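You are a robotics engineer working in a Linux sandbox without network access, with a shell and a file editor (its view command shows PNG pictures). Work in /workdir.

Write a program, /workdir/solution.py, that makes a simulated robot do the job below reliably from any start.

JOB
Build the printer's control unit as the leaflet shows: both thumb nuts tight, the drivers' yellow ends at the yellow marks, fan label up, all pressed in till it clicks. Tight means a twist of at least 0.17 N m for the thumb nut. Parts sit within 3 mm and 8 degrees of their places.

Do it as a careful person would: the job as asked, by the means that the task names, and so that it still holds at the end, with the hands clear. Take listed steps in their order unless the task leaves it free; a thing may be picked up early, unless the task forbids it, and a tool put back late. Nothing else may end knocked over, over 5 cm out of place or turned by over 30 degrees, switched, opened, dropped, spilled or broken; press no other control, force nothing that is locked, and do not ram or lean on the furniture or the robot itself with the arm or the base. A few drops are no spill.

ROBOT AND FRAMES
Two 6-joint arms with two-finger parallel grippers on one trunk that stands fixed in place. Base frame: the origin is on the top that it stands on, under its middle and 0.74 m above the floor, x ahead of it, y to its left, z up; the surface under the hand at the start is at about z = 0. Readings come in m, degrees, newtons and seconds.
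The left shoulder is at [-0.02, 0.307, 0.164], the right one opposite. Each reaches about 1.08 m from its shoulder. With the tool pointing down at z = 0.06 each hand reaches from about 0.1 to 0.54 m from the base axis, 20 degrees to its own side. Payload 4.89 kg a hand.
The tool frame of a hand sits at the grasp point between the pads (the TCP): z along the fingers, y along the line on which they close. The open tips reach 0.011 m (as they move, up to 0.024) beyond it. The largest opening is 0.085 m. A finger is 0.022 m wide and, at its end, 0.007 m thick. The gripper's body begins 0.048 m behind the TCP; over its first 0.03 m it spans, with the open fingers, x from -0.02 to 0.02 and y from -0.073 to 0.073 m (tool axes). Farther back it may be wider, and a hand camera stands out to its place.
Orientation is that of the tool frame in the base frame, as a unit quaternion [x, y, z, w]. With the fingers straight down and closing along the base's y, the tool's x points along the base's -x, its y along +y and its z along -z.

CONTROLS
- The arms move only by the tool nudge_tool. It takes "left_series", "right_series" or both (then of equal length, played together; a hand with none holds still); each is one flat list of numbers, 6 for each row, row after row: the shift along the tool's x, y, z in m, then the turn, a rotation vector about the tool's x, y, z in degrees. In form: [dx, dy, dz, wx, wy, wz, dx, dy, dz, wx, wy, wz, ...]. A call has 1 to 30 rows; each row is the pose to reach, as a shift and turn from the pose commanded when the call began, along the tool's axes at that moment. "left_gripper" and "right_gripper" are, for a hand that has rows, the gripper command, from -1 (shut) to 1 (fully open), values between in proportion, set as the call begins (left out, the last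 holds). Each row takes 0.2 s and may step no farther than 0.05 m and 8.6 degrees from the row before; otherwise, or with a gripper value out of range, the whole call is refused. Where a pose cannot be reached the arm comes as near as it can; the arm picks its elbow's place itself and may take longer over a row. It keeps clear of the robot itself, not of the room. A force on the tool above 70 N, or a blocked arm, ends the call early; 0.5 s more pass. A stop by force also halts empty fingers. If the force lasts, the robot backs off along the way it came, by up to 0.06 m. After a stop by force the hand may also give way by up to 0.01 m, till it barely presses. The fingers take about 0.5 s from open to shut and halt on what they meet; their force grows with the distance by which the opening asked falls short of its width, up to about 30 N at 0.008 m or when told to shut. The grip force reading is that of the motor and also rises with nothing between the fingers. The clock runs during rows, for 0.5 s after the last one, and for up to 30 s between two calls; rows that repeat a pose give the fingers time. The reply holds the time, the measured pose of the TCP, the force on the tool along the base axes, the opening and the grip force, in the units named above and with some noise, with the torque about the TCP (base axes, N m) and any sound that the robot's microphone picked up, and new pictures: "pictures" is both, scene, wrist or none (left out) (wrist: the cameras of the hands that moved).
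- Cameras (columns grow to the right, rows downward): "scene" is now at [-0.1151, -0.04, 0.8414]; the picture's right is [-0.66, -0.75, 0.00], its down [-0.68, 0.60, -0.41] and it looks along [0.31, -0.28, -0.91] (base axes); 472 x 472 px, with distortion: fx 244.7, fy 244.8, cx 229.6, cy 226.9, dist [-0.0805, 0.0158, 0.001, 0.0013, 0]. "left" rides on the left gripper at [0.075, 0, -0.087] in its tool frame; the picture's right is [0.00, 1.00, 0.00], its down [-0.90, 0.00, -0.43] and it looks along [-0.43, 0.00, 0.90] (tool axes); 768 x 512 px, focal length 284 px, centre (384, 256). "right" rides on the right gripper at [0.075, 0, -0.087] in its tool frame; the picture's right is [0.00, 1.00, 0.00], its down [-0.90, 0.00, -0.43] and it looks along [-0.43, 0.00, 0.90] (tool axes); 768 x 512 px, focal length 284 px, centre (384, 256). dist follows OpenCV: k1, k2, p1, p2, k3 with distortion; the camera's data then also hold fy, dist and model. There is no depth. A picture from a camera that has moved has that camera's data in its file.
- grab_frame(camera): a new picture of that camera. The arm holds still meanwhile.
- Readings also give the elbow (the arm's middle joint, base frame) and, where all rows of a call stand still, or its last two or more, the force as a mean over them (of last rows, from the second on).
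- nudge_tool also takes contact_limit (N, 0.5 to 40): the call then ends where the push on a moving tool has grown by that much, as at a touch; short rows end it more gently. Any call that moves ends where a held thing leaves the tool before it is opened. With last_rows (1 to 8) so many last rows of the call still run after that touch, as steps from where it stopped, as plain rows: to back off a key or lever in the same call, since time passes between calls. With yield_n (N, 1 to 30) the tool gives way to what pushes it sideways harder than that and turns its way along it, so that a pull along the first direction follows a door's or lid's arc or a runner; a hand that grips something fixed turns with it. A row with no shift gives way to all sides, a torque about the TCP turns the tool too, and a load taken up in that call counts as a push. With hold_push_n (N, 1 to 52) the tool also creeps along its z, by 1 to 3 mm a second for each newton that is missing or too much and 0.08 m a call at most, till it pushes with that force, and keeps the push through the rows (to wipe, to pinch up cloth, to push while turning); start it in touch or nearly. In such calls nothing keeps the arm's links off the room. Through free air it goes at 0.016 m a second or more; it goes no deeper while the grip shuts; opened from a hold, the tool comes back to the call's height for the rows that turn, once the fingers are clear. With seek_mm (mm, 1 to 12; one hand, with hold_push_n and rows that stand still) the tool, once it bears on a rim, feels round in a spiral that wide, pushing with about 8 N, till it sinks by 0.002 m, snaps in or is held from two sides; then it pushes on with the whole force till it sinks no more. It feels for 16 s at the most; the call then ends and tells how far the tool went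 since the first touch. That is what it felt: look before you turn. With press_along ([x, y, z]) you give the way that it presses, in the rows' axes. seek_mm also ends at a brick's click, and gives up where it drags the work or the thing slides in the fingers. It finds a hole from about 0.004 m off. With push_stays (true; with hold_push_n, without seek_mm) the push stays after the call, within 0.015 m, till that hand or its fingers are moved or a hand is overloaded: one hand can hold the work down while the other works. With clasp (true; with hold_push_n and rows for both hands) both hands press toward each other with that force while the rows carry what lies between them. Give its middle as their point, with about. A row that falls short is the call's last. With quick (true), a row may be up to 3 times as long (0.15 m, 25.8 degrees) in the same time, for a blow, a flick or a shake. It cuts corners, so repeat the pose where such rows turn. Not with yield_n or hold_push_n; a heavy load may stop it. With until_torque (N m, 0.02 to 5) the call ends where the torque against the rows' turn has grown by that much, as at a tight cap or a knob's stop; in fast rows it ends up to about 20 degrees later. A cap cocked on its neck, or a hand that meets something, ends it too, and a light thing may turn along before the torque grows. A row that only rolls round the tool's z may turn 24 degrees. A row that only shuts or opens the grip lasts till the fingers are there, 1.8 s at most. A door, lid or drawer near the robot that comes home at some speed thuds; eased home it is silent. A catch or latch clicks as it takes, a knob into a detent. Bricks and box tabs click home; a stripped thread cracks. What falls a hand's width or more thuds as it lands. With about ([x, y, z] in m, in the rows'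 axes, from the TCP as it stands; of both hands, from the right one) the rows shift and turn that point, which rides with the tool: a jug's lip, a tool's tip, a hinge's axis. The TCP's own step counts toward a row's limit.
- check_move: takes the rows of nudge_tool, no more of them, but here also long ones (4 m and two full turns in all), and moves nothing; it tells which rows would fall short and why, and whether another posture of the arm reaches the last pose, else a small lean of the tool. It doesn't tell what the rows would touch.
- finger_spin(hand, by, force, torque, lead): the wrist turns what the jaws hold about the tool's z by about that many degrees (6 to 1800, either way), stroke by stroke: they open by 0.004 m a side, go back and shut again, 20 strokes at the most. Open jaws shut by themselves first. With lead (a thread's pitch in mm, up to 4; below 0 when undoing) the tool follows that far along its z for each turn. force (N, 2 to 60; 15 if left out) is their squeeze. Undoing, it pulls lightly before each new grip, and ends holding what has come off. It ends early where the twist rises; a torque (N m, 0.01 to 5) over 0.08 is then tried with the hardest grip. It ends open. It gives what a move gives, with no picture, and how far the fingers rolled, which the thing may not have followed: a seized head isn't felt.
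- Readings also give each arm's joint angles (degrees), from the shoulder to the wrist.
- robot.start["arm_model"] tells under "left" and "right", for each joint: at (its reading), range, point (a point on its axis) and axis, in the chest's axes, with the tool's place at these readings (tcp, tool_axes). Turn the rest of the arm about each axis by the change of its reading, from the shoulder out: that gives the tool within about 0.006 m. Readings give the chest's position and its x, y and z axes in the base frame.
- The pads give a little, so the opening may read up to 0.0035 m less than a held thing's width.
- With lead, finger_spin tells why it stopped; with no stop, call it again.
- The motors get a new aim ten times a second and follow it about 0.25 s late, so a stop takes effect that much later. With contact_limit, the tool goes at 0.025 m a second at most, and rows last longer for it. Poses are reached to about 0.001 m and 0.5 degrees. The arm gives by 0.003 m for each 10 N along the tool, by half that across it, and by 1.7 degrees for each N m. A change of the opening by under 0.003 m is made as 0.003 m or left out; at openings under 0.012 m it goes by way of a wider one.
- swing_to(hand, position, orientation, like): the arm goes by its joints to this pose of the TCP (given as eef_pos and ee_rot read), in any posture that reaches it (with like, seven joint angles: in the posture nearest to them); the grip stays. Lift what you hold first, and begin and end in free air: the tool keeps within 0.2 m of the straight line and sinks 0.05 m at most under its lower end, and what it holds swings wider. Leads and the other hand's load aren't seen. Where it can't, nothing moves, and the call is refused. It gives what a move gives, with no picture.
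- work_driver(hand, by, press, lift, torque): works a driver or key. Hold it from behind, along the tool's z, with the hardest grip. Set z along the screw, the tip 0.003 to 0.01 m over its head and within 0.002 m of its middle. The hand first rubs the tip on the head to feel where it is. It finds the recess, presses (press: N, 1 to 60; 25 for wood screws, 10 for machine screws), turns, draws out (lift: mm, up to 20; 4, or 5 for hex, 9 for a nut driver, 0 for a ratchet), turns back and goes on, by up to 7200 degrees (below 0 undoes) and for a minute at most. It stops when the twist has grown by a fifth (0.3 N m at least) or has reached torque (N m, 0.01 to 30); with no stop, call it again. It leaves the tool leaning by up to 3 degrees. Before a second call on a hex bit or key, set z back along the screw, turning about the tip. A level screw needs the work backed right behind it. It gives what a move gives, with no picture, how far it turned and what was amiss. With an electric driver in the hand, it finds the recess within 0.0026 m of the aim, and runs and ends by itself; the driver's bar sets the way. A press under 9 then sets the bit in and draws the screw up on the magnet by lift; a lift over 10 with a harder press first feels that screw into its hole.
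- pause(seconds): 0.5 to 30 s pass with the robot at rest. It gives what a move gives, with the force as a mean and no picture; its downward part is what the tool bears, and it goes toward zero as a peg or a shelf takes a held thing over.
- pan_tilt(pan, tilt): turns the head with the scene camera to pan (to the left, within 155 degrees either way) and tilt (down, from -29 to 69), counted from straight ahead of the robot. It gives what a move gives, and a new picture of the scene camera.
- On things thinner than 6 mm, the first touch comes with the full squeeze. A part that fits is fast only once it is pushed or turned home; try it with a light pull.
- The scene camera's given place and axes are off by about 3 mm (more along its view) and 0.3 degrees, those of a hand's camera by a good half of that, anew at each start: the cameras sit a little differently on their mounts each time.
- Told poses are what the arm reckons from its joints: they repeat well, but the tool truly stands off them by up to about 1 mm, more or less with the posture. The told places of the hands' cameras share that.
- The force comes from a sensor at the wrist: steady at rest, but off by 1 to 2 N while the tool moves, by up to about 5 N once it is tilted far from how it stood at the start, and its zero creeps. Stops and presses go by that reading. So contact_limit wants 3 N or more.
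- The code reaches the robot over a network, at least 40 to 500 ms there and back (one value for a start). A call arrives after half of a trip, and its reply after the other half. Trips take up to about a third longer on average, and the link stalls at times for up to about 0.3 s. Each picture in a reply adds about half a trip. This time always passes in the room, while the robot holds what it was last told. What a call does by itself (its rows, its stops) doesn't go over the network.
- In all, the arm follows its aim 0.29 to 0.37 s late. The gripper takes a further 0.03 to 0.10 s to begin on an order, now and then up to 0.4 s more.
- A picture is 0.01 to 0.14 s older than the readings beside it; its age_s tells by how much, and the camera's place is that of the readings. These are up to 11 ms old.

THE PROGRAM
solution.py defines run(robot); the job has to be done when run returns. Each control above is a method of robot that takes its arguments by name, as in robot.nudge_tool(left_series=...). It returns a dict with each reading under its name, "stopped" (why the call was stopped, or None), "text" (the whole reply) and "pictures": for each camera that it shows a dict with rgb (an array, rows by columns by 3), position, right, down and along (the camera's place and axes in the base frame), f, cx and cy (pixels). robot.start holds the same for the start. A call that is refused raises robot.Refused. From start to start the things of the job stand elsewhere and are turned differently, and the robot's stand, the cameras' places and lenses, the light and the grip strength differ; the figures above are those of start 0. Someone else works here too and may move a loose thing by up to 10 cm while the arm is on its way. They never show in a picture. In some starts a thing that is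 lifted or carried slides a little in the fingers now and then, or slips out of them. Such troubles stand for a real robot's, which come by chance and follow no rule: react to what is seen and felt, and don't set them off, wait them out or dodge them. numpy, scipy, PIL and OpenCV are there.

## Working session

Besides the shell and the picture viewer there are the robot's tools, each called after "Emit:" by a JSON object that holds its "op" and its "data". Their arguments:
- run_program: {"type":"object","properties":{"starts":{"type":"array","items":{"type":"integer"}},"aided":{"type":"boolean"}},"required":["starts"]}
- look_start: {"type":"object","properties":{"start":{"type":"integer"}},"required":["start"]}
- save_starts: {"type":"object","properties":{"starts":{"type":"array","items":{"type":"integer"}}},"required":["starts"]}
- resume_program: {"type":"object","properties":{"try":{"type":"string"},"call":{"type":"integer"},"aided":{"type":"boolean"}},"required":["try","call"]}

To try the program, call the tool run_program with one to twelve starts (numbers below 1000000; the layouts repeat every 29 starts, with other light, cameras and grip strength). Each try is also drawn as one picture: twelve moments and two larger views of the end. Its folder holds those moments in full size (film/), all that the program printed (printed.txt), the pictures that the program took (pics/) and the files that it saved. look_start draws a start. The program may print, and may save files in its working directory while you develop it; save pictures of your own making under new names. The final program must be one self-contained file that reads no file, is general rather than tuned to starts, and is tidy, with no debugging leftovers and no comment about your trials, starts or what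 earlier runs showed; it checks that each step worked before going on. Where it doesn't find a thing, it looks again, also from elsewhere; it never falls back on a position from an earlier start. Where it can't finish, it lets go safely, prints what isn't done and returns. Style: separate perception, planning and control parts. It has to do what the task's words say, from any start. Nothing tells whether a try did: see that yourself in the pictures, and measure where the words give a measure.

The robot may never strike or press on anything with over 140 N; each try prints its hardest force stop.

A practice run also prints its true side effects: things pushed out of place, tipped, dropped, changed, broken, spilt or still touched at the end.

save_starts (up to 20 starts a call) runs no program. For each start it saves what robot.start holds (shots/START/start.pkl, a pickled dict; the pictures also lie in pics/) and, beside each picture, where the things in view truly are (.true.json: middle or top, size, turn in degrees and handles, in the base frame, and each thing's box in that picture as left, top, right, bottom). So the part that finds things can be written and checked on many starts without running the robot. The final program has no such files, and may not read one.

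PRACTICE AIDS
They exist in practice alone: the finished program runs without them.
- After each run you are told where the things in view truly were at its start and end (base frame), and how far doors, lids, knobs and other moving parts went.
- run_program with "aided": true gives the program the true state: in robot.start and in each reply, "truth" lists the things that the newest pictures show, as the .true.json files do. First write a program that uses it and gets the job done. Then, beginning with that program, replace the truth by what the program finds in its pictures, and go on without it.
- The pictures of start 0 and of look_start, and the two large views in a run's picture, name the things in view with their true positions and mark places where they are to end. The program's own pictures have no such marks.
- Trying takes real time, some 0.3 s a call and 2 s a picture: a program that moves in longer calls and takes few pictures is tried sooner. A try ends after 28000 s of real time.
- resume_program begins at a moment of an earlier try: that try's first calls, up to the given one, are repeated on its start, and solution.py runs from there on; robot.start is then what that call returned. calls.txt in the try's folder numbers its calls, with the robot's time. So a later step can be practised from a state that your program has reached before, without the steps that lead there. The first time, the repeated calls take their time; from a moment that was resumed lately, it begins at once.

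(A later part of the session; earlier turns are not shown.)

```bash
cd /workdir; cat src/60_control.py src/70_skills.py
```

```text
# =============================================================================
# Control: moving the arms and reading their sensors
# =============================================================================

class Trouble(Exception):
    """A step didn't go as planned."""


def between(a, b, share):
    rotation = Rotation.from_rotvec(share * Rotation.from_matrix(a[:3, :3].T @ b[:3, :3]).as_rotvec())
    return pose(a[:3, 3] + share * (b[:3, 3] - a[:3, 3]), a[:3, :3] @ rotation.as_matrix())


def paced(path, stride, swing=5 * DEG, eased=False):
    """Poses along a path (without its first one) that lie at most a stride and a swing apart."""
    marks = np.cumsum([0] + [max(distance(a, b) / stride, angle_between(a, b) / swing) + 1e-9
                             for a, b in zip(path, path[1:])])
    count = int(marks[-1] * (1.34 if eased else 1)) + 1
    shares = np.arange(1, count + 1) / count
    if eased:
        shares = np.interp(shares, (0, 0.25, 0.75, 1), (0, 1 / 6, 5 / 6, 1))
    places = np.interp(shares * marks[-1], marks, np.arange(len(path)))
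    firsts = np.minimum(places.astype(int), len(path) - 2)
    return [between(path[i], path[i + 1], place - i) for i, place in zip(firsts, places)]


def at_height(frame, z):
    return shifted(frame, UP * (z - frame[2, 3]))


class Arm:
    """One arm with its gripper and hand camera. `tool` is the measured pose, `aim` the commanded one."""
    PARKED = {'left': (-8, -25, 115, 90, 90, 0), 'right': (-163, -10, 112, 102, 90, -60)}
    GIVE = np.array([0.2, 0.2, 0.39]) * MM  # for each newton along the tool's axes

    def __init__(self, robot, name):
        self.robot, self.name, self.other = robot, name, None
        self.chain = Chain(name, robot.start)
        self.park_joints = np.array(self.PARKED[name]) * DEG
        self.park_pose, self.parked = self.chain.tool(self.park_joints), np.vstack(self.chain.spheres(self.park_joints))
        self.read(robot.start)
        self.aim, self.clicked = self.tool, False
        self.camera = HandCamera(Picture.from_reply(robot.start['pictures'][name]), self.tool, self.gap)

    def read(self, reply):
        rotation = Rotation.from_quat(reply[self.name + '_ee_rot']).as_matrix()
        self.tool = pose(reply[self.name + '_eef_pos'], rotation)
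        self.joints = np.delete(reply[self.name + '_joint angles'], 2) * DEG
        self.gap = reply[self.name + '_finger_gap']
        self.force = np.array(reply[self.name + '_ft_force'])
        self.reply = reply

    def call(self, control, **arguments):
        try:
            self.read(getattr(self.robot, control)(**arguments))
        except self.robot.Refused as refusal:
            raise Trouble(f'{control} was refused: {refusal}') from refusal
        self.clicked |= bool(re.search('heard:.*(snap|click)', self.reply['text']))

    def spheres(self):
        return np.vstack(self.chain.spheres(self.joints))

    def is_parked(self):
        return np.abs(self.joints - self.park_joints).max() < 5 * DEG

    def picture(self):
        """The newest picture of the hand camera; it is taken now unless the last move brought one."""
        reply = self.reply if self.name in self.reply['pictures'] else self.robot.grab_frame(camera=self.name)
        spheres = np.vstack([*self.chain.spheres(self.joints)[:3], self.other.spheres()])
        picture = Picture.from_reply(reply['pictures'][self.name])
        return self.camera.corrected(picture, self.tool, self.gap, spheres + (0, 0, 0, 9 * MM))

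    def follow(self, tools, gap=None, look=False, pressing=False, **options):
        """Send the tool through these poses; False if a contact limit ended that early."""
        if gap is not None:
            options[self.name + '_gripper'] = float(np.clip(2 * gap / FULL_GAP - 1, -1, 1))
        while tools:
            moves = [inverse(self.aim) @ tool for tool in tools[:30]]
            moves = list(itertools.takewhile(lambda move: angle_between(move, np.eye(4)) < 160 * DEG, moves))
            rows = [(*move[:3, 3], *Rotation.from_matrix(move[:3, :3]).as_rotvec(degrees=True)) for move in moves]
            goal, tools = tools[len(moves) - 1], tools[len(moves):]
            if look and not tools:
                options['pictures'] = 'wrist'
            self.call('nudge_tool', **{self.name + '_series': np.ravel(rows).tolist()}, **options)
            stopped, miss = self.reply['stopped'], distance(goal, self.tool)
            arrived = miss < 2 * MM and angle_between(goal, self.tool) < 1 * DEG
            self.aim = self.tool if stopped else goal if pressing else between(goal, self.tool, 0.5 if arrived else 1)
            if stopped and 'contact_limit' in options:
                return False
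            if stopped or miss > 20 * MM:
                raise Trouble(f'the {self.name} arm did not get there ({stopped})')
        return True

    def grip(self, gap):
        self.follow([self.aim], gap=gap)

    def line(self, goal, stride=10 * MM):
        self.follow(paced([self.aim, goal], stride))

    def creep(self, *path, look=False):
        """Go along a path slowly enough to stop at an obstacle."""
        if not self.follow(paced([self.aim, *path], 5 * MM) + [path[-1]], contact_limit=8, look=look):
            raise Trouble(f'the {self.name} hand met something')

    def reach(self, goal, look=False):
        """Go over a nearby goal and gently down to it."""
        top = max(self.aim[2, 3], goal[2, 3])
        self.creep(at_height(self.aim, top), at_height(goal, top), goal, look=look)

    def touch_down(self, z):
        """Sink till the hand or what it holds bears on something, to height z at most; tells whether it does."""
        return not self.follow(paced([self.aim, at_height(self.aim, z)], 1.2 * MM), contact_limit=4)

    def press(self, forces, gap=None):
        """Push down with these forces in turn till there is a click, and ease off, opening to a gap."""
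        for force in forces:
            if not self.clicked:
                axes = self.tool[:3, :3]
                goal = shifted(self.tool, -axes @ (self.GIVE * axes[2]) * force)
                self.follow(paced([self.aim, goal], 2 * MM) + [goal], pressing=True)
        self.follow(paced([self.aim, self.tool], 4 * MM), gap=gap)

    def spin(self, torque, lead):
        """Screw on what is between the fingers; tells whether it came tight."""
        for _ in range(6):
            self.call('finger_spin', hand=self.name, by=1800, lead=lead / MM, torque=torque)
            self.aim = self.tool
            if self.reply['stopped']:
                break
        return 'rose to the torque' in str(self.reply['stopped'])

    def fly(self, legs, **options):
        """Go quickly along several paths in turn, with a short halt at the end of each."""
        tools, goal = [], legs[-1][-1]
        for leg in legs:
            if len(leg) > 2 or distance(*leg) > 1 * MM or angle_between(*leg) > 1 * DEG:
                tools += paced(leg, 70 * MM, 16 * DEG, eased=True) + leg[-1:]
        self.follow(tools + [goal], quick=True, **options)
        if angle_between(goal, self.tool) > 4 * DEG:
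            raise Trouble(f'the {self.name} arm did not turn as it should')

    def cross(self, goal, terrain, load=None, gap=None, look=False):
        points = hand_points(self.gap, load if gap is None else hand_points(gap))
        route = next(filter(None, (plan_route(self.chain, self.aim, goal, terrain, points, self.other.spheres(), margin)
                                   for margin in (WIDE, NARROW, LAST_RESORT))), None)
        if route is None:
            raise Trouble(f'no way for the {self.name} arm')
        legs = [[self.aim, route[0]], route, [route[-1], goal]]
        if gap is not None and gap > self.gap + 3 * MM and distance(self.aim, route[0]) > 2 * MM:
            self.fly(legs[:1])
            legs = legs[1:]
        self.fly(legs, gap=gap, look=look)

    def travel(self, goal, terrain, load=None, gap=None, look=False):
        """Rise, cross over and come down at the goal, with the other arm out of the way.
        The load is points in the tool frame."""
        if not self.other.is_parked():
            self.other.cross(self.other.park_pose, terrain)
        self.cross(goal, terrain, load, gap, look)

    def can_travel(self, goal, terrain, load=None):
        points = hand_points(FULL_GAP) if load is None else hand_points(self.gap, load)
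        return plan_route(self.chain, self.aim, goal, terrain, points, self.other.parked, NARROW) is not None


# =============================================================================
# Control: looking, picking, placing and fastening
# =============================================================================

NUT_TORQUE, NUT_LEAD = 0.23, 0.8 * MM
PROBES = sorted(itertools.product(np.arange(-3, 4) * 0.7 * MM, np.arange(-2, 3) * 0.7 * MM),
                key=lambda offset: np.hypot(offset[0], 1.4 * offset[1]))[:23]


class Hold:
    """A part in a hand; `frame` is its pose in the tool frame."""

    def __init__(self, arm, thing, grasp):
        self.arm, self.thing, self.kind, self.grasp, self.up = arm, thing, thing.kind, grasp, arm.tool[2, :3]
        miss = inverse(arm.tool) @ thing.frame @ grasp.frame
        centred = pose(miss[:3, 3] * (1, 0, 1), turn(1, np.arctan2(miss[0, 2], miss[0, 0])))
        self.frame = self.expected = centred @ inverse(grasp.frame)

    def points(self):
        return apply(self.frame, edge_points(self.kind.shape, 12 * MM))

    def tool_for(self, place, lift=0.0):
        return shifted(place, UP * lift) @ inverse(self.frame)

    def height_over(self, place):
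        return (self.arm.tool @ self.frame)[2, 3] - place[2, 3]

    def has_slid(self):
        return distance(self.frame, self.expected) > 2.5 * MM or angle_between(self.frame, self.expected) > 0.1 * DEG

    def check(self):
        width = self.grasp.width
        if not max(0 if self.grasp.rough else width - 3.5 * MM, 1 * MM) < self.arm.gap < width + 2.5 * MM:
            raise Trouble(f'the {self.kind.name} is not in the fingers as it should be')

    def look(self):
        """Measure how the part sits in the fingers; returns the picture without it."""
        picture = self.arm.picture()
        guess = self.frame if self.has_slid() else self.expected
        frame = fit_in_hand(self.kind, Colouring(picture), self.arm.tool, guess, self.up)
        if frame is not None:
            self.frame = frame
        return picture.without(self.kind.shape, self.arm.tool @ self.frame)

    def carry(self, place, terrain):
        """Bring the part over a place and take a picture there."""
        over = terrain.lifted(self.tool_for(place), hand_points(self.arm.gap, self.points()))
        self.arm.travel(over, terrain, load=self.points(), look=True)

    def is_walled(self):
        """Whether the part resists a small shift sideways, as it does in its opening."""
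        arm, start, force = self.arm, self.arm.aim, self.arm.force
        arm.follow([start @ pose((0, 2 * MM, 0))] * 2, pressing=True)
        resistance = (arm.force - force) @ start[:3, 1]
        arm.line(start)
        return resistance < -2.5

    def is_in(self, seat):
        """Whether the part has got past the rim of its opening."""
        if self.arm.clicked:
            return True
        excess = self.height_over(seat) - self.kind.fit.catch
        return excess < 0 if abs(excess) > (4 if self.has_slid() else 0.8) * MM else self.is_walled()

    def feel_round(self):
        """Tap on the rim all round till the part sinks; tells whether it did."""
        arm, rim = self.arm, self.arm.tool
        across = rim[:3, 1]
        for x, y in PROBES:
            over = shifted(rim, x * np.cross(UP, across) + y * across + UP * MM)
            arm.follow([at_height(arm.aim, over[2, 3])] * 2 + [over] * 2
                       + paced([over, shifted(over, -UP * (self.kind.fit.tap + MM))], 1.8 * MM), pressing=True)
            self.check()
            if arm.clicked or arm.tool[2, 3] < rim[2, 3] - 1.6 * MM:
                return True
        arm.line(shifted(rim, UP * 2 * MM))
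        return False

    def feed(self, seat, short):
        """Lower the part into its opening, at most to `short` above its seat."""
        for _ in range(3):
            if not self.arm.clicked:
                self.arm.touch_down(self.tool_for(seat, short or -2.5 * MM)[2, 3])
            self.check()
            if self.is_in(seat):
                return True
            if not self.feel_round():
                break
        return False


class Cell:
    """Both arms at the table, with what is known of it."""
    SURVEY_OFFSETS = np.array([(0, 0, 0), (-35, 45, 0), (-15, -45, -20), (-55, 0, 20)]) * MM

    def __init__(self, robot):
        self.arms = left, right = Arm(robot, 'left'), Arm(robot, 'right')
        left.other, right.other = right, left
        self.scene = Scene([arm.chain.shoulder for arm in self.arms])
        self.offsets, self.hold = itertools.cycle(self.SURVEY_OFFSETS), None

    def survey(self):
        """Look the whole table over, each time from other places."""
        terrain, offset, pictures = self.scene.terrain(), next(self.offsets), []
        for name, tool in SURVEY_VIEWS:
            arm = next(arm for arm in self.arms if arm.name == name)
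            view = terrain.lifted(shifted(tool, offset), hand_points(FULL_GAP))
            if arm.can_travel(view, terrain):
                arm.travel(view, terrain, gap=FULL_GAP, look=True)
                pictures.append(arm.picture())
        if not self.scene.remap(pictures):
            raise Trouble('the chassis is not in sight')
        picture = self.look_at(self.scene.unit.seat(BOARD_ON_CHASSIS)[:3, 3], 0.2)
        if not self.scene.unit.refit(picture, BOARD_ON_CHASSIS):
            raise Trouble('the chassis is not where it seemed to be')

    def look_at(self, point, reach, avoid=None):
        terrain = self.scene.terrain()
        for arm, tool in itertools.islice(views_of(point, reach, self.arms, terrain, avoid), 12):
            if arm.can_travel(tool, terrain):
                arm.travel(tool, terrain, gap=FULL_GAP, look=True)
                return arm.picture()
        raise Trouble('no camera gets a view')

    def examine(self, thing):
        """Look closely at a thing, from a second side if in doubt; tells whether it is there."""
        colourings = []
        for _ in range(2):
            avoid = colourings[0].picture.eye[:3, 3] if colourings else None
            picture = self.look_at(thing.centre, 0.14 + 0.55 * thing.kind.shape.radius, avoid)
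            colourings.append(self.scene.learn(picture))
            sighting = thing.relocate(colourings, 14 * MM, trust=0)
            if sighting.is_convincing or sighting.worth < 1:
                break
        return sighting.is_convincing

    def things_like(self, kind):
        """The things of a kind: those that are known, then those that a close look confirms."""
        yield from reversed(self.scene.known(kind))
        for thing in self.scene.suspects(kind):
            if self.examine(thing):
                self.scene.add(thing)
                yield thing

    def pick(self, planner, transfer):
        """Take a part after a last look; False if it lies otherwise than was planned for."""
        thing, arm, grasp, terrain = planner.thing, transfer.arm, transfer.grasp, self.scene.terrain()
        planned, gap = thing.frame, grasp.width + 2 * SIDE_ROOM
        arm.travel(lookout(planned @ grasp.frame, terrain), terrain, gap=FULL_GAP, look=True)
        if not thing.relocate([self.scene.learn(arm.picture())], 8 * MM, trust=0.15).is_convincing:
            if not self.examine(thing):
                raise Trouble(f'the {thing.kind.name} is not where it was')
        tool = thing.frame @ grasp.frame
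        if (distance(planned, thing.frame) > 15 * MM or angle_between(planned, thing.frame) > 20 * DEG
                or planned[2, :3] @ thing.frame[2, :3] < np.cos(3 * DEG) or planner.room(arm, tool, gap) < -1 * MM):
            return False
        arm.travel(backed_off(tool, thing.kind), terrain, gap=gap)
        arm.creep(tool)
        arm.grip(0)
        hold = Hold(arm, thing, grasp)
        hold.check()
        self.hold = hold
        self.scene.loose.remove(thing)
        arm.line(shifted(arm.aim, UP * 20 * MM))
        hold.check()
        return True

    def let_go(self, room):
        arm, kind = self.hold.arm, self.hold.kind
        arm.grip(min(arm.gap + 2 * room, FULL_GAP))
        self.hold = None
        arm.line(backed_off(arm.aim, kind))

    def set_down(self, place):
        """Put the held part on the table."""
        hold = self.hold
        hold.carry(place, self.scene.terrain())
        self.scene.learn(hold.look())
        doubt = (6 if hold.has_slid() or hold.grasp.rough else 3) * MM
        hold.arm.reach(hold.tool_for(place, doubt))
        hold.arm.touch_down(hold.tool_for(place, -doubt)[2, 3])
        self.let_go(SIDE_ROOM)
        self.scene.loose.append(Thing(hold.kind, hold.kind.settled(place)))

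    def insert(self, base, offset):
        """Bring the held part into an opening of the unit or the stand, by what the hand camera sees of
        both and then by touch. Returns how far the fingers have to keep it from going home."""
        hold, arm, kind = self.hold, self.hold.arm, self.hold.kind
        hold.carry(base.seat(offset), self.scene.terrain())
        for height, again in ((9 * MM, True), (3.5 * MM, False), (3.5 * MM, False)):
            hold.check()
            if not base.refit(hold.look(), offset) and again:
                raise Trouble(f'the {base.kind.name} is not where it was')
            seat, terrain = base.seat(offset), self.scene.terrain()
            short = max(-terrain.room_at_work(hold.tool_for(seat), hold.grasp.width + 2 * RELEASE_ROOM), 0)
            if short > allowed_shortfall(kind) + 1.5 * MM or arm.chain.solve(hold.tool_for(seat)) is None:
                raise Trouble(f'the {kind.name} has slid too far in the fingers')
            short = min(short, allowed_shortfall(kind)) if short > 1 * MM else 0
            arm.reach(hold.tool_for(seat, kind.fit.travel + height + 2 * MM * hold.has_slid()), look=again)
            arm.clicked = False
            if not again and hold.feed(seat, short):
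                return short
        raise Trouble(f'the {kind.name} does not go in')

    def bear_on(self, step):
        """Set the fingertips on a part in its seat. Returns the arm and how high the part stands over
        its seat; None if the fingers meet nothing."""
        kind, seat, terrain = step.kind, self.scene.unit.seat(step.seat), self.scene.terrain()
        arms = sorted(self.arms, key=lambda arm: arm.is_parked())
        presses = (press for margin in (WIDE, NARROW)
                   for press in TransferPlanner(arms, self.scene, Thing(kind, seat), [seat], margin).presses())
        arm, tool = next(((arm, tool) for arm, tool in presses if arm.can_travel(tool, terrain)), (None, None))
        if arm is None:
            raise Trouble(f'no hand gets on top of the {kind.name}')
        arm.travel(shifted(tool, UP * 25 * MM), terrain, gap=kind.fit.spread)
        arm.reach(shifted(tool, UP * (kind.fit.travel + 2 * MM)))
        return arm, tool if arm.touch_down(tool[2, 3] - 4 * MM) else None

    def put_aside(self):
        """Put the held part down in the open, turned as it was picked up."""
        hold, terrain = self.hold, self.scene.terrain()
        planner = TransferPlanner(self.arms, self.scene, hold.thing, [hold.thing.frame], NARROW)
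        places = itertools.islice(planner.open_places(hold.arm, hold.grasp), 20)
        hold.frame = hold.expected
        self.set_down(next((place for place in places if hold.arm.can_travel(hold.tool_for(place), terrain)),
                           hold.thing.frame))

    def free_hands(self):
        """Put down what a hand holds, and lift the hands clear."""
        if self.hold and self.hold.arm.gap > 1 * MM:
            self.put_aside()
        self.hold = None
        for arm in self.arms:
            if arm.tool[2, 3] < 0.12:
                arm.grip(min(arm.gap + 2 * RELEASE_ROOM, FULL_GAP))
                arm.line(arm.aim @ pose((0, 0, -30 * MM)))
            clear = arm.aim.copy()
            clear[0, 3], clear[2, 3] = min(clear[0, 3], 0.55), max(clear[2, 3], 0.17)
            if distance(clear, arm.aim) > 5 * MM and arm.chain.solve(clear) is not None:
                arm.line(clear, 20 * MM)
```

```bash
cd /workdir; cat src/80_job.py src/40_scene.py; cat dev/dbg.py dev/guard.py dev/x11.py
```

```text
# =============================================================================
# The job: the leaflet's steps, one after the other
# =============================================================================

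class Task:
    """One step of the leaflet. After any trouble it looks the table over anew and tries again."""
    ATTEMPTS, TRANSFERS = 8, 9

    def __init__(self, cell, step):
        self.cell, self.scene, self.step, self.kind = cell, cell.scene, step, step.kind
        self.failures, self.is_fast = Counter(), False

    def carry_out(self):
        """Tells whether the part is in its place and fast."""
        for attempt in range(self.ATTEMPTS):
            try:
                if attempt or self.scene.unit is None:
                    self.cell.free_hands()
                    self.cell.survey()
                for _ in range(self.TRANSFERS):
                    if self.step in self.scene.done:
                        self.secure()
                        return True
                    self.move_on()
            except Trouble as trouble:
                print(f'{self.kind.name}: {trouble}')
        return False

    def plan(self):
        """The planner and transfer for some part of the kind, and what the part is bound for."""
        stand = next(self.cell.things_like(STAND), None) if self.kind in FUSES else None
        for thing in self.cell.things_like(self.kind):
            base, offsets = (stand, HOLDERS) if stand and not thing.raised else (self.scene.unit, [self.step.seat])
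            seats, failed = [base.seat(offset) for offset in offsets], [key for key, n in self.failures.items() if n > 1]
            planners = [TransferPlanner(self.cell.arms, self.scene, thing, seats, margin) for margin in (WIDE, NARROW)]
            for shunned, planner in itertools.product([failed, []] if failed else [[]], planners):
                if transfer := planner.next_transfer(shunned):
                    return planner, transfer, base
        raise Trouble(f'no {self.kind.name} is in sight and within reach')

    def move_on(self):
        """Pick the part up and put it on the table, in the fuse stand or in its seat."""
        planner, transfer, base = self.plan()
        offset = inverse(base.frame) @ transfer.target
        self.failures[transfer.key] += 1
        if self.cell.pick(planner, transfer):
            if not transfer.final:
                self.cell.set_down(transfer.target)
            elif base is self.scene.unit:
                self.seat_part(offset)
            else:
                self.cell.insert(base, offset)
                self.cell.let_go(SIDE_ROOM)
                self.scene.loose.append(Thing(self.kind, base.seat(offset), raised=True))
        self.failures[transfer.key] -= 1

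    def seat_part(self, offset):
        cell, hold, arm = self.cell, self.cell.hold, self.cell.hold.arm
        short = cell.insert(self.scene.unit, offset)
        if self.kind is BOARD:
            arm.press([8])
            self.is_fast = True
        elif self.kind is not NUT and not short:
            arm.press([16, 26, 36, 44])
            if not arm.clicked and not hold.is_walled():
                raise Trouble(f'the {self.kind.name} is not in its opening')
        self.scene.tick_off(self.step)
        if self.kind is NUT:
            cell.hold = None
            self.is_fast = arm.spin(NUT_TORQUE, NUT_LEAD)
            arm.line(backed_off(arm.aim, NUT))
        else:
            self.is_fast |= arm.clicked
            cell.let_go(RELEASE_ROOM)

    def secure(self):
        """Make sure that a part in its seat is fast: a nut tight and down, any other part pressed home."""
        if self.is_fast and self.kind is not NUT:
            return
        arm, tool = self.cell.bear_on(self.step)
        if tool is None:
            self.scene.take_back()
            raise Trouble(f'the {self.kind.name} is not in its seat')
        if self.kind is not NUT:
            arm.clicked = False
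            arm.press([24, 36, 48], self.kind.fit.spread + 5 * MM if self.kind.fit.spread else None)
            self.is_fast = True
        height = arm.tool[2, 3] - tool[2, 3]
        arm.line(shifted(tool, UP * 20 * MM))
        if (arm.clicked and self.kind is not NUT) or (self.is_fast and height < 2 * MM):
            return
        self.is_fast = False
        if self.kind is not NUT:
            self.scene.take_back()
            raise Trouble(f'the {self.kind.name} does not go home')
        arm.grip(34 * MM)
        arm.reach(shifted(tool, UP * (height + NUT.fit.floor - NUT.fit.top - 1.5 * MM)))
        self.is_fast = arm.spin(NUT_TORQUE, NUT_LEAD)
        raise Trouble('the thumb nut has to be checked again')


def run(robot):
    cell = Cell(robot)
    undone = list(itertools.dropwhile(lambda step: Task(cell, step).carry_out(), LEAFLET))
    try:
        cell.free_hands()
    except Trouble as trouble:
        print(f'The hands may not be clear: {trouble}')
    print('Not done: ' + ', '.join(step.kind.name for step in undone) if undone else 'The control unit is built.')


class Thing:
    """Something at a known pose; a raised thing lies on another, not on the table."""

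    def __init__(self, kind, frame, raised=False):
        self.kind, self.frame, self.raised = kind, frame, raised

    @property
    def centre(self):
        return apply(self.frame, self.kind.shape.centre)

    def seat(self, offset):
        """A level place on the thing."""
        seat = self.frame @ offset
        return flat_pose(*seat[:3, 3], yaw_of(seat))

    def relocate(self, colourings, reach, trust):
        """Find the thing near where it is thought to be; returns the best sighting, convincing or not."""
        best = sight(self.kind, colourings, self.frame)
        if self.raised:
            best = best._replace(bareness=0.7)
        else:
            other = search(self.kind, colourings, self.centre * (1, 1, 0), reach)
            best = other if other.worth > best.worth + trust else best
        if best.is_convincing:
            self.frame = self.kind.nearest_twin(best.frame, self.frame)
        return best

    def refit(self, picture, offset):
        """Fit the unit or the stand so that a place on it is where a picture shows it; tells whether it
        is still about where it was. The board's outline is left out, as its shadow looks much like it."""
        def fitted(start):
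            frame = start
            for twists, reduction, margin in ((ON_TABLE, 2, 4 * MM), (ON_SUPPORT, 1, 1.5 * MM)):
                view = picture.within(marks, frame, margin) if 'pcb' in marks.materials else picture
                frame, likeness = fit_pose(marks, [view], frame, twists, (reduction,), 5)
            sight_line = (frame @ offset - picture.eye)[:3, 3]
            frame = shifted(frame, -sight_line * frame[2, 3] / sight_line[2])
            return likeness - 50 * max(distance(frame @ offset, start @ offset) - 3 * MM, 0), frame

        marks, level = self.kind.marks, flat_pose(*self.frame[:2, 3], 0, yaw_of(self.frame))
        if np.sum(picture.covered_by(marks, level, 0) & picture.usable) < 1000:
            return True
        fits = [fitted(level)]
        if fits[0][0] < 0.6:
            rough, likeness = fit_pose(self.kind.shape, [picture], level, ON_TABLE, (4, 2), 5)
            fits += [fitted(rough), (min(likeness, 0.4), rough)]
        quality, frame = max(fits, key=lambda fit: fit[0])
        if quality > 0.38:
            self.frame = frame
        return quality > 0.38


class Scene:
    """What is known of the table: the unit as far as it is built, loose things and clutter."""

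    def __init__(self, arm_bases):
        self.arm_bases, self.survey, self.clutter = arm_bases, None, unsurveyed_heights()
        self.unit, self.done, self.loose, self.guesses = None, [], [], {}

    def remap(self, pictures):
        """Start anew from pictures of the whole table; tells whether the chassis is in them."""
        survey, kind = Survey([Colouring(picture) for picture in pictures], self.arm_bases), unit_kind(self.done)
        views = survey.views(kind, self.unit.centre) if self.unit else None
        sightings = itertools.chain([sight(kind, views, self.unit.frame)] if views else [], survey.sightings(kind))
        found = next((sighting for sighting in sightings if sighting.worth > 1.55), None)
        if found is None:
            return False
        self.survey, self.unit, self.loose, self.guesses = survey, Thing(kind, found.frame), [], {}
        self.explain(self.unit)
        for kind in (BOARD, BRIDGE, STAND):
            found = None if any(step.kind is kind for step in self.done) else next(survey.sightings(kind), None)
            if found and found.worth > 1.9:
                self.add(Thing(kind, found.frame))
        return True

    def suspects(self, kind):
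        """Things that may be of a kind and haven't been looked at closely yet."""
        if kind not in self.guesses:
            self.guesses[kind] = self.survey.sightings(kind)
        for guess in self.guesses[kind]:
            yield Thing(kind, guess.frame)
        for stand, holder in itertools.product(self.known(STAND), HOLDERS * (kind in FUSES)):
            yield Thing(kind, stand.seat(holder), raised=True)

    def known(self, kind):
        return [thing for thing in self.loose if thing.kind is kind]

    def add(self, thing):
        self.loose.append(thing)
        self.explain(thing)

    def explain(self, thing):
        self.survey.explain([thing])
        self.clutter = self.survey.heights()

    def learn(self, picture):
        colouring = Colouring(picture)
        self.survey.carve(colouring)
        self.clutter = self.survey.heights()
        return colouring

    def tick_off(self, step):
        self.done.append(step)
        self.unit.kind = unit_kind(self.done)

    def take_back(self):
        self.done.pop()
        self.unit.kind = unit_kind(self.done)

    def terrain(self, without=None):
        things = self.loose + [self.unit] * (self.unit is not None)
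        return Terrain(self.clutter, [thing for thing in things if thing is not without])


def fit_in_hand(kind, colouring, tool, expected, up):
    """How a part sits in the tool frame, or None if that can't be seen.

    The picture tells little about its distance from the camera. That follows from the height at which
    it was picked up (`up` is in the tool frame), or else from the way in which it can have slid.
    """
    def fitted(guess, turns, handicap):
        twists = freedoms(tool[:3, :3], (1.5, 0.5, 1.5), (0, turns, 0))
        frame, likeness = fit_pose(kind.marks, [picture], tool @ guess, twists, (2, 1))
        worth, frame = likeness + 0.6 * colouring.match(kind.shape, frame)[0], inverse(tool) @ frame
        return worth - handicap, likeness, frame

    picture, centre = colouring.picture, apply(expected, kind.shape.centre)
    shows_tilt = kind.shape.radius > 30 * MM
    fits = [fitted(expected, 0, 0)]
    fits += [fitted(shifted(expected, -up * drop * MM), 0, 0.03 if shows_tilt else 0.15) for drop in (3, 6, 9)]
    _, likeness, frame = max(fits, key=lambda fit: fit[0])
    if shows_tilt:
        fits += [fitted(twisted(frame, np.array([0, 0, 0, 0, tilt * DEG, 0]), centre), 5, 0.06)
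                 for tilt in ((0,) if likeness > 0.6 else (0, 14, -14))]
    _, likeness, frame = max(fits, key=lambda fit: fit[0])
    if likeness < 0.4:
        return None
    ray, shift = unit(centre - (inverse(tool) @ picture.eye)[:3, 3]), apply(frame, kind.shape.centre) - centre
    if np.linalg.norm(np.cross(shift, ray)) > 2 * MM or angle_between(frame, expected) > 0.1 * DEG:
        doubt = np.eye(3) + 9 * (np.outer(up, up) + np.outer(tool[2, :3], tool[2, :3]))
    else:
        doubt = np.eye(3) - 0.75 * np.outer(up, up)
    noise = 0.04 * np.eye(3) + np.outer(ray, ray) * (40 * MM / kind.shape.radius) ** 2
    return shifted(frame, doubt @ np.linalg.solve(doubt + noise, shift) - shift)
# development wrappers: tiles of fits and a log of what was decided
TILES=[]
def _u8(x): return (np.clip(x,0,1)*255).astype(np.uint8)
def tile(p,shape,frame,size=200,text='',margin=1.4):
    l,t,r,b=p.window(shape,frame,2,clip=False); h=min(int(max(r-l,b-t)*margin/2)+2,384); cu,cv=np.clip(((l+r)//2,(t+b)//2),0,(768,512))
    w=(cu-h,cv-h,cu+h,cv+h); f=max(1,int(np.ceil(size/(2*h))))
    M=np.array([[f,0,-w[0]*f+(f-1)/2],[0,f,-w[1]*f+(f-1)/2]],float)
    im=cv2.warpAffine(cv2.LUT(p.rgb,_u8((np.arange(256)/255)**0.7)),M,(2*h*f,2*h*f),flags=cv2.INTER_CUBIC)
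    sh,_=p.draw(shape,frame,w,f); e=(sh!=np.roll(sh,1,0))|(sh!=np.roll(sh,1,1))
    im[e]=(im[e]*0.5+np.array([255,0,255])*0.5).astype(np.uint8)
    im=cv2.resize(im,(size,size),interpolation=cv2.INTER_AREA)
    cv2.putText(im,text,(2,11),0,0.38,(255,255,0),1); return im
def keep(name,im):
    TILES.append(1); cv2.imwrite(f'T{G.n:04d}_{len(TILES):03d}_{name}.jpg',im[...,::-1],[cv2.IMWRITE_JPEG_QUALITY,93])
def rel(a,b):
    d=inverse(a)@b; return f'{np.round(d[:3,3]*1e3,1)} {np.round(Rotation.from_matrix(d[:3,:3]).as_rotvec(degrees=True),1)}'
def note(*a): log(f'[{G.n} {G.clock:.0f}s]',*a)

def meta(tag,picture,**k):
    with open('meta.pkl','ab') as f: pickle.dump(dict(tag=tag,n=G.n,eye=picture.eye,usable=cv2.imencode('.png',np.uint8(picture.usable))[1].tobytes(),cast=picture.balance.cast,truth=G.truth,**k),f)
def wrap_method(cls,name):
    def deco(f):
        old=getattr(cls,name); setattr(cls,name,lambda self,*a,**k: f(old,self,*a,**k))
    return deco
def near_truth(c,r=0.012):
    T=[t for t in (G.truth or []) if np.linalg.norm(np.array(t['centre'][:2])-c[:2])<r]
    return [(t['name'],np.round((np.array(t['centre'])-c)*1e3,1).tolist(),t.get('tilt')) for t in T]
@wrap_method(Arm,'picture')
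def _(old,self):
    p=old(self); meta('pic',p,hand=self.name,tool=self.tool,gap=self.gap); return p
@wrap_method(Thing,'relocate')
def _(old,self,colourings,reach,trust):
    before=self.frame; s=old(self,colourings,reach,trust); kind=self.kind
    t=f'{kind.name[:6]} L{s.likeness:.2f} A{s.agreement:.2f} B{s.bareness:.2f}'; c=apply(s.frame,kind.shape.centre)
    note('see' if trust else 'examine',t,'OK' if s.is_convincing else 'NO',np.round(c,4),np.round(s.frame[2,:3],2),rel(before,kind.nearest_twin(s.frame,before)),near_truth(c))
    meta('see',colourings[-1].picture,kind=kind.name,before=before,frame=s.frame,raised=self.raised,views=len(colourings))
    keep('see',tile(colourings[-1].picture,kind.shape,s.frame,200,f'{G.n} '+t)); return s
_fih=fit_in_hand
def fit_in_hand(kind,colouring,tool,guess,up):
    picture=colouring.picture; f=_fih(kind,colouring,tool,guess,up); g=guess if f is None else f; l=Overlay(picture,kind.marks,tool@g).likeness()
    note('inhand',kind.name,'NONE' if f is None else '',round(l,2),rel(np.eye(4),pose(g[:3,3]-guess[:3,3],g[:3,:3]@guess[:3,:3].T)))
    meta('hand',picture,kind=kind.name,tool=tool,expected=guess,up=up,frame=f)
    keep('hand',tile(picture,kind.shape,tool@g,200,f'{G.n} {l:.2f}')); return f
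@wrap_method(Thing,'refit')
def _(old,self,picture,offset):
    before=self.frame; t=time.time(); ok=old(self,picture,offset); l=Overlay(picture,self.kind.marks,self.frame).likeness(); B=offset
    note('refit',self.kind.name,ok,round(l,2),rel(before@B,self.frame@B),'z',round(self.frame[2,3]*1e3,1),f'{time.time()-t:.1f}s')
    meta('refit',picture,kind=self.kind.name,before=before,frame=self.frame,done=len(CELL.scene.done),steps=[ALL.index(s) for s in CELL.scene.done],offset=offset)
    keep('unit',tile(picture,self.kind.marks,self.frame,500,f'{G.n} {l:.2f}',1.0)); return ok
def dump(planner):
    sc=CELL.scene; th=planner.thing
    pickle.dump(dict(clutter=sc.clutter,unit=sc.unit.frame,done=len(sc.done),kind=th.kind.name,thing=th.frame,raised=th.raised,seats=planner.seats,loose=[(t.kind.name,t.frame) for t in sc.loose if t is not th],joints=[a.joints for a in CELL.arms]),open(f'state{G.n}.pkl','wb'))
@wrap_method(TransferPlanner,'next_transfer')
def _(old,self,shunned=()):
    t=time.time(); tr=old(self,shunned)
    if tr is None: note('NOPLAN',self.kind.name,self.thing.centre,f'{time.time()-t:.1f}s'); dump(self)
    else: note('plan',self.kind.name,tr.arm.name,'final' if tr.final else 'table','ROUGH'*tr.grasp.rough,'lean',round(lean_of(self.thing.frame@tr.grasp.frame)/DEG),round(lean_of(tr.target@tr.grasp.frame)/DEG),'w',round(tr.grasp.width*1e3,1),'area',round(tr.grasp.area*1e6),tr.target[:2,3],f'{time.time()-t:.1f}s')
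    return tr
@wrap_method(Cell,'pick')
def _(old,self,planner,transfer):
    ok=old(self,planner,transfer); note('picked' if ok else 'REPLAN',transfer.arm.gap); return ok
@wrap_method(Cell,'survey')
def _(old,self):
    global CELL
    CELL=self; t=time.time(); old(self); note('survey',self.scene.unit.frame[:3,3],round(yaw_of(self.scene.unit.frame)/DEG),[t.kind.name for t in self.scene.loose],f'{time.time()-t:.0f}s')
@wrap_method(Cell,'let_go')
def _(old,self,room):
    h=self.hold; note('let_go',h.kind.name,'foot z',round(apply(h.arm.tool@h.frame,h.kind.shape.vertices)[:,2].min()*1e3,1),'F',h.arm.force); old(self,room)
@wrap_method(Cell,'bear_on')
def _(old,self,step):
    arm,tool=old(self,step); note('bear',step.kind.name,arm.name,None if tool is None else round((arm.tool[2,3]-tool[2,3])*1e3,1),'gap',arm.gap); return arm,tool
@wrap_method(Hold,'feed')
def _(old,self,seat,short):
    self.seat=seat; n=G.n; ok=old(self,seat,short); note('feed',self.kind.name,ok,'short',round(short*1e3,1),'calls',G.n-n,rel(seat,self.arm.tool@self.frame),'tool',np.round(inverse(self.arm.tool)[:3,:3]@((self.arm.tool@self.frame)[:3,3]-seat[:3,3])*(1e3,1e3,0),1)); return ok
@wrap_method(Hold,'feel_round')
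def _(old,self):
    rim=self.arm.tool; n=G.n; h=self.height_over(self.seat); ok=old(self); a=rim[:3,1]; d=self.arm.tool[:3,3]-rim[:3,3]
    note('feel',self.kind.name,ok,'rim',round(h*1e3,1),'probes',G.n-n,'moved',np.round(np.array([d@np.cross(UP,a),d@a,d[2]])*1e3,1),'F',self.arm.force); return ok
@wrap_method(Hold,'is_walled')
def _(old,self):
    h=self.height_over(self.seat); ok=old(self); note('walled',ok,round(h*1e3,1)); return ok
@wrap_method(Arm,'press')
def _(old,self,forces):
    z=self.tool; n=G.n; old(self,forces); note('press',forces,'calls',G.n-n-1,'click',self.clicked,'moved',np.round((self.tool-z)[:3,3]*1e3,1),'gap',self.gap)
@wrap_method(Arm,'spin')
def _(old,self,*a):
    z=self.tool; n=G.n; ok=old(self,*a); note('spin',ok,'calls',G.n-n,'moved',np.round((self.tool-z)[:3,3]*1e3,1),self.reply['stopped']); return ok
@wrap_method(Task,'carry_out')
def _(old,self):
    note('=====',self.kind.name,f'wall {time.time()-G.t0:.0f} cpu {time.process_time():.0f} mem {mem()}'); ok=old(self); note('result',ok); return ok
_T=Trouble.__init__
def _ti(self,*a): _T(self,*a); note('TROUBLE',*a,[f.name for f in traceback.extract_stack()[-7:-1] if f.name not in('_','<lambda>')])
Trouble.__init__=_ti
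def guard(robot,calls,wall):
    global G
    G=Guard(robot,calls,wall); return G
_run=run


import time, pickle, sys, traceback
class Guard:
    def __init__(s,r,calls,wall):
        s.r=r; s.left=calls; s.t0=time.time(); s.wall=wall; s.start=r.start; s.Refused=r.Refused; s.n=0; s.truth=r.start.get('truth'); s.clock=0
        s.f=open('calls.log','w')
    def __getattr__(s,n):
        def f(**k):
            s.left-=1; s.n+=1
            if s.left<0 or time.time()-s.t0>s.wall or mem()>330: raise SystemError('guard')
            t=time.time(); o=getattr(s.r,n)(**k); s.clock=o.get('clock',s.clock)
            if o.get('truth'): s.truth=o['truth']
            kk={a:(f'{len(b)//6} rows '+str(np.round(b[-6:],4).tolist()) if a.endswith('series') else b) for a,b in k.items()}
            s.f.write(f'#{s.n} {n} {kk} wall {time.time()-t:.1f} total {time.time()-s.t0:.0f}\n'+'\n'.join('    '+l for l in o['text'].split('\n') if 'joint' not in l and 'elbow' not in l and 'chest' not in l and 'head pan' not in l)+'\n'); s.f.flush()
            return o
        return f
LOG=open('log.txt','w')
def log(*a):
    print(*a,file=LOG); LOG.flush()
np.set_printoptions(precision=4,suppress=True,linewidth=170)
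def pack(p): return ((p.rgb*255+.5).astype(np.uint8),p.eye,p.focal,p.centre,p.usable)
SEEN=set()
@wrap_method(Task,'secure')
def _(old,self):
    if self.is_fast and self.kind not in SEEN and self.kind not in (BOARD,NUT,DRIVER):
        SEEN.add(self.kind); arm,tool=self.cell.bear_on(self.step); arm.clicked=False
        if tool is not None: arm.press([36])
        arm.line(shifted(arm.aim,UP*0.02))
    return old(self)
@wrap_method(Task,'carry_out')
def _(old,self):
    if not old(self):
        print('FAILED',self.kind.name)
        try: self.cell.free_hands()
        except Trouble: pass
    return True
Task.ATTEMPTS=2
ALL=list(LEAFLET)
def run(robot):
    global LEAFLET
    cv2.setNumThreads(1)
    LEAFLET=[ALL[i] for i in (0,8,9,10,13,14,15,16)]
    try: _run(guard(robot,700,1700))
    except SystemError: print('guard')
    except Exception: log(traceback.format_exc()); print(traceback.format_exc()[-300:])
```

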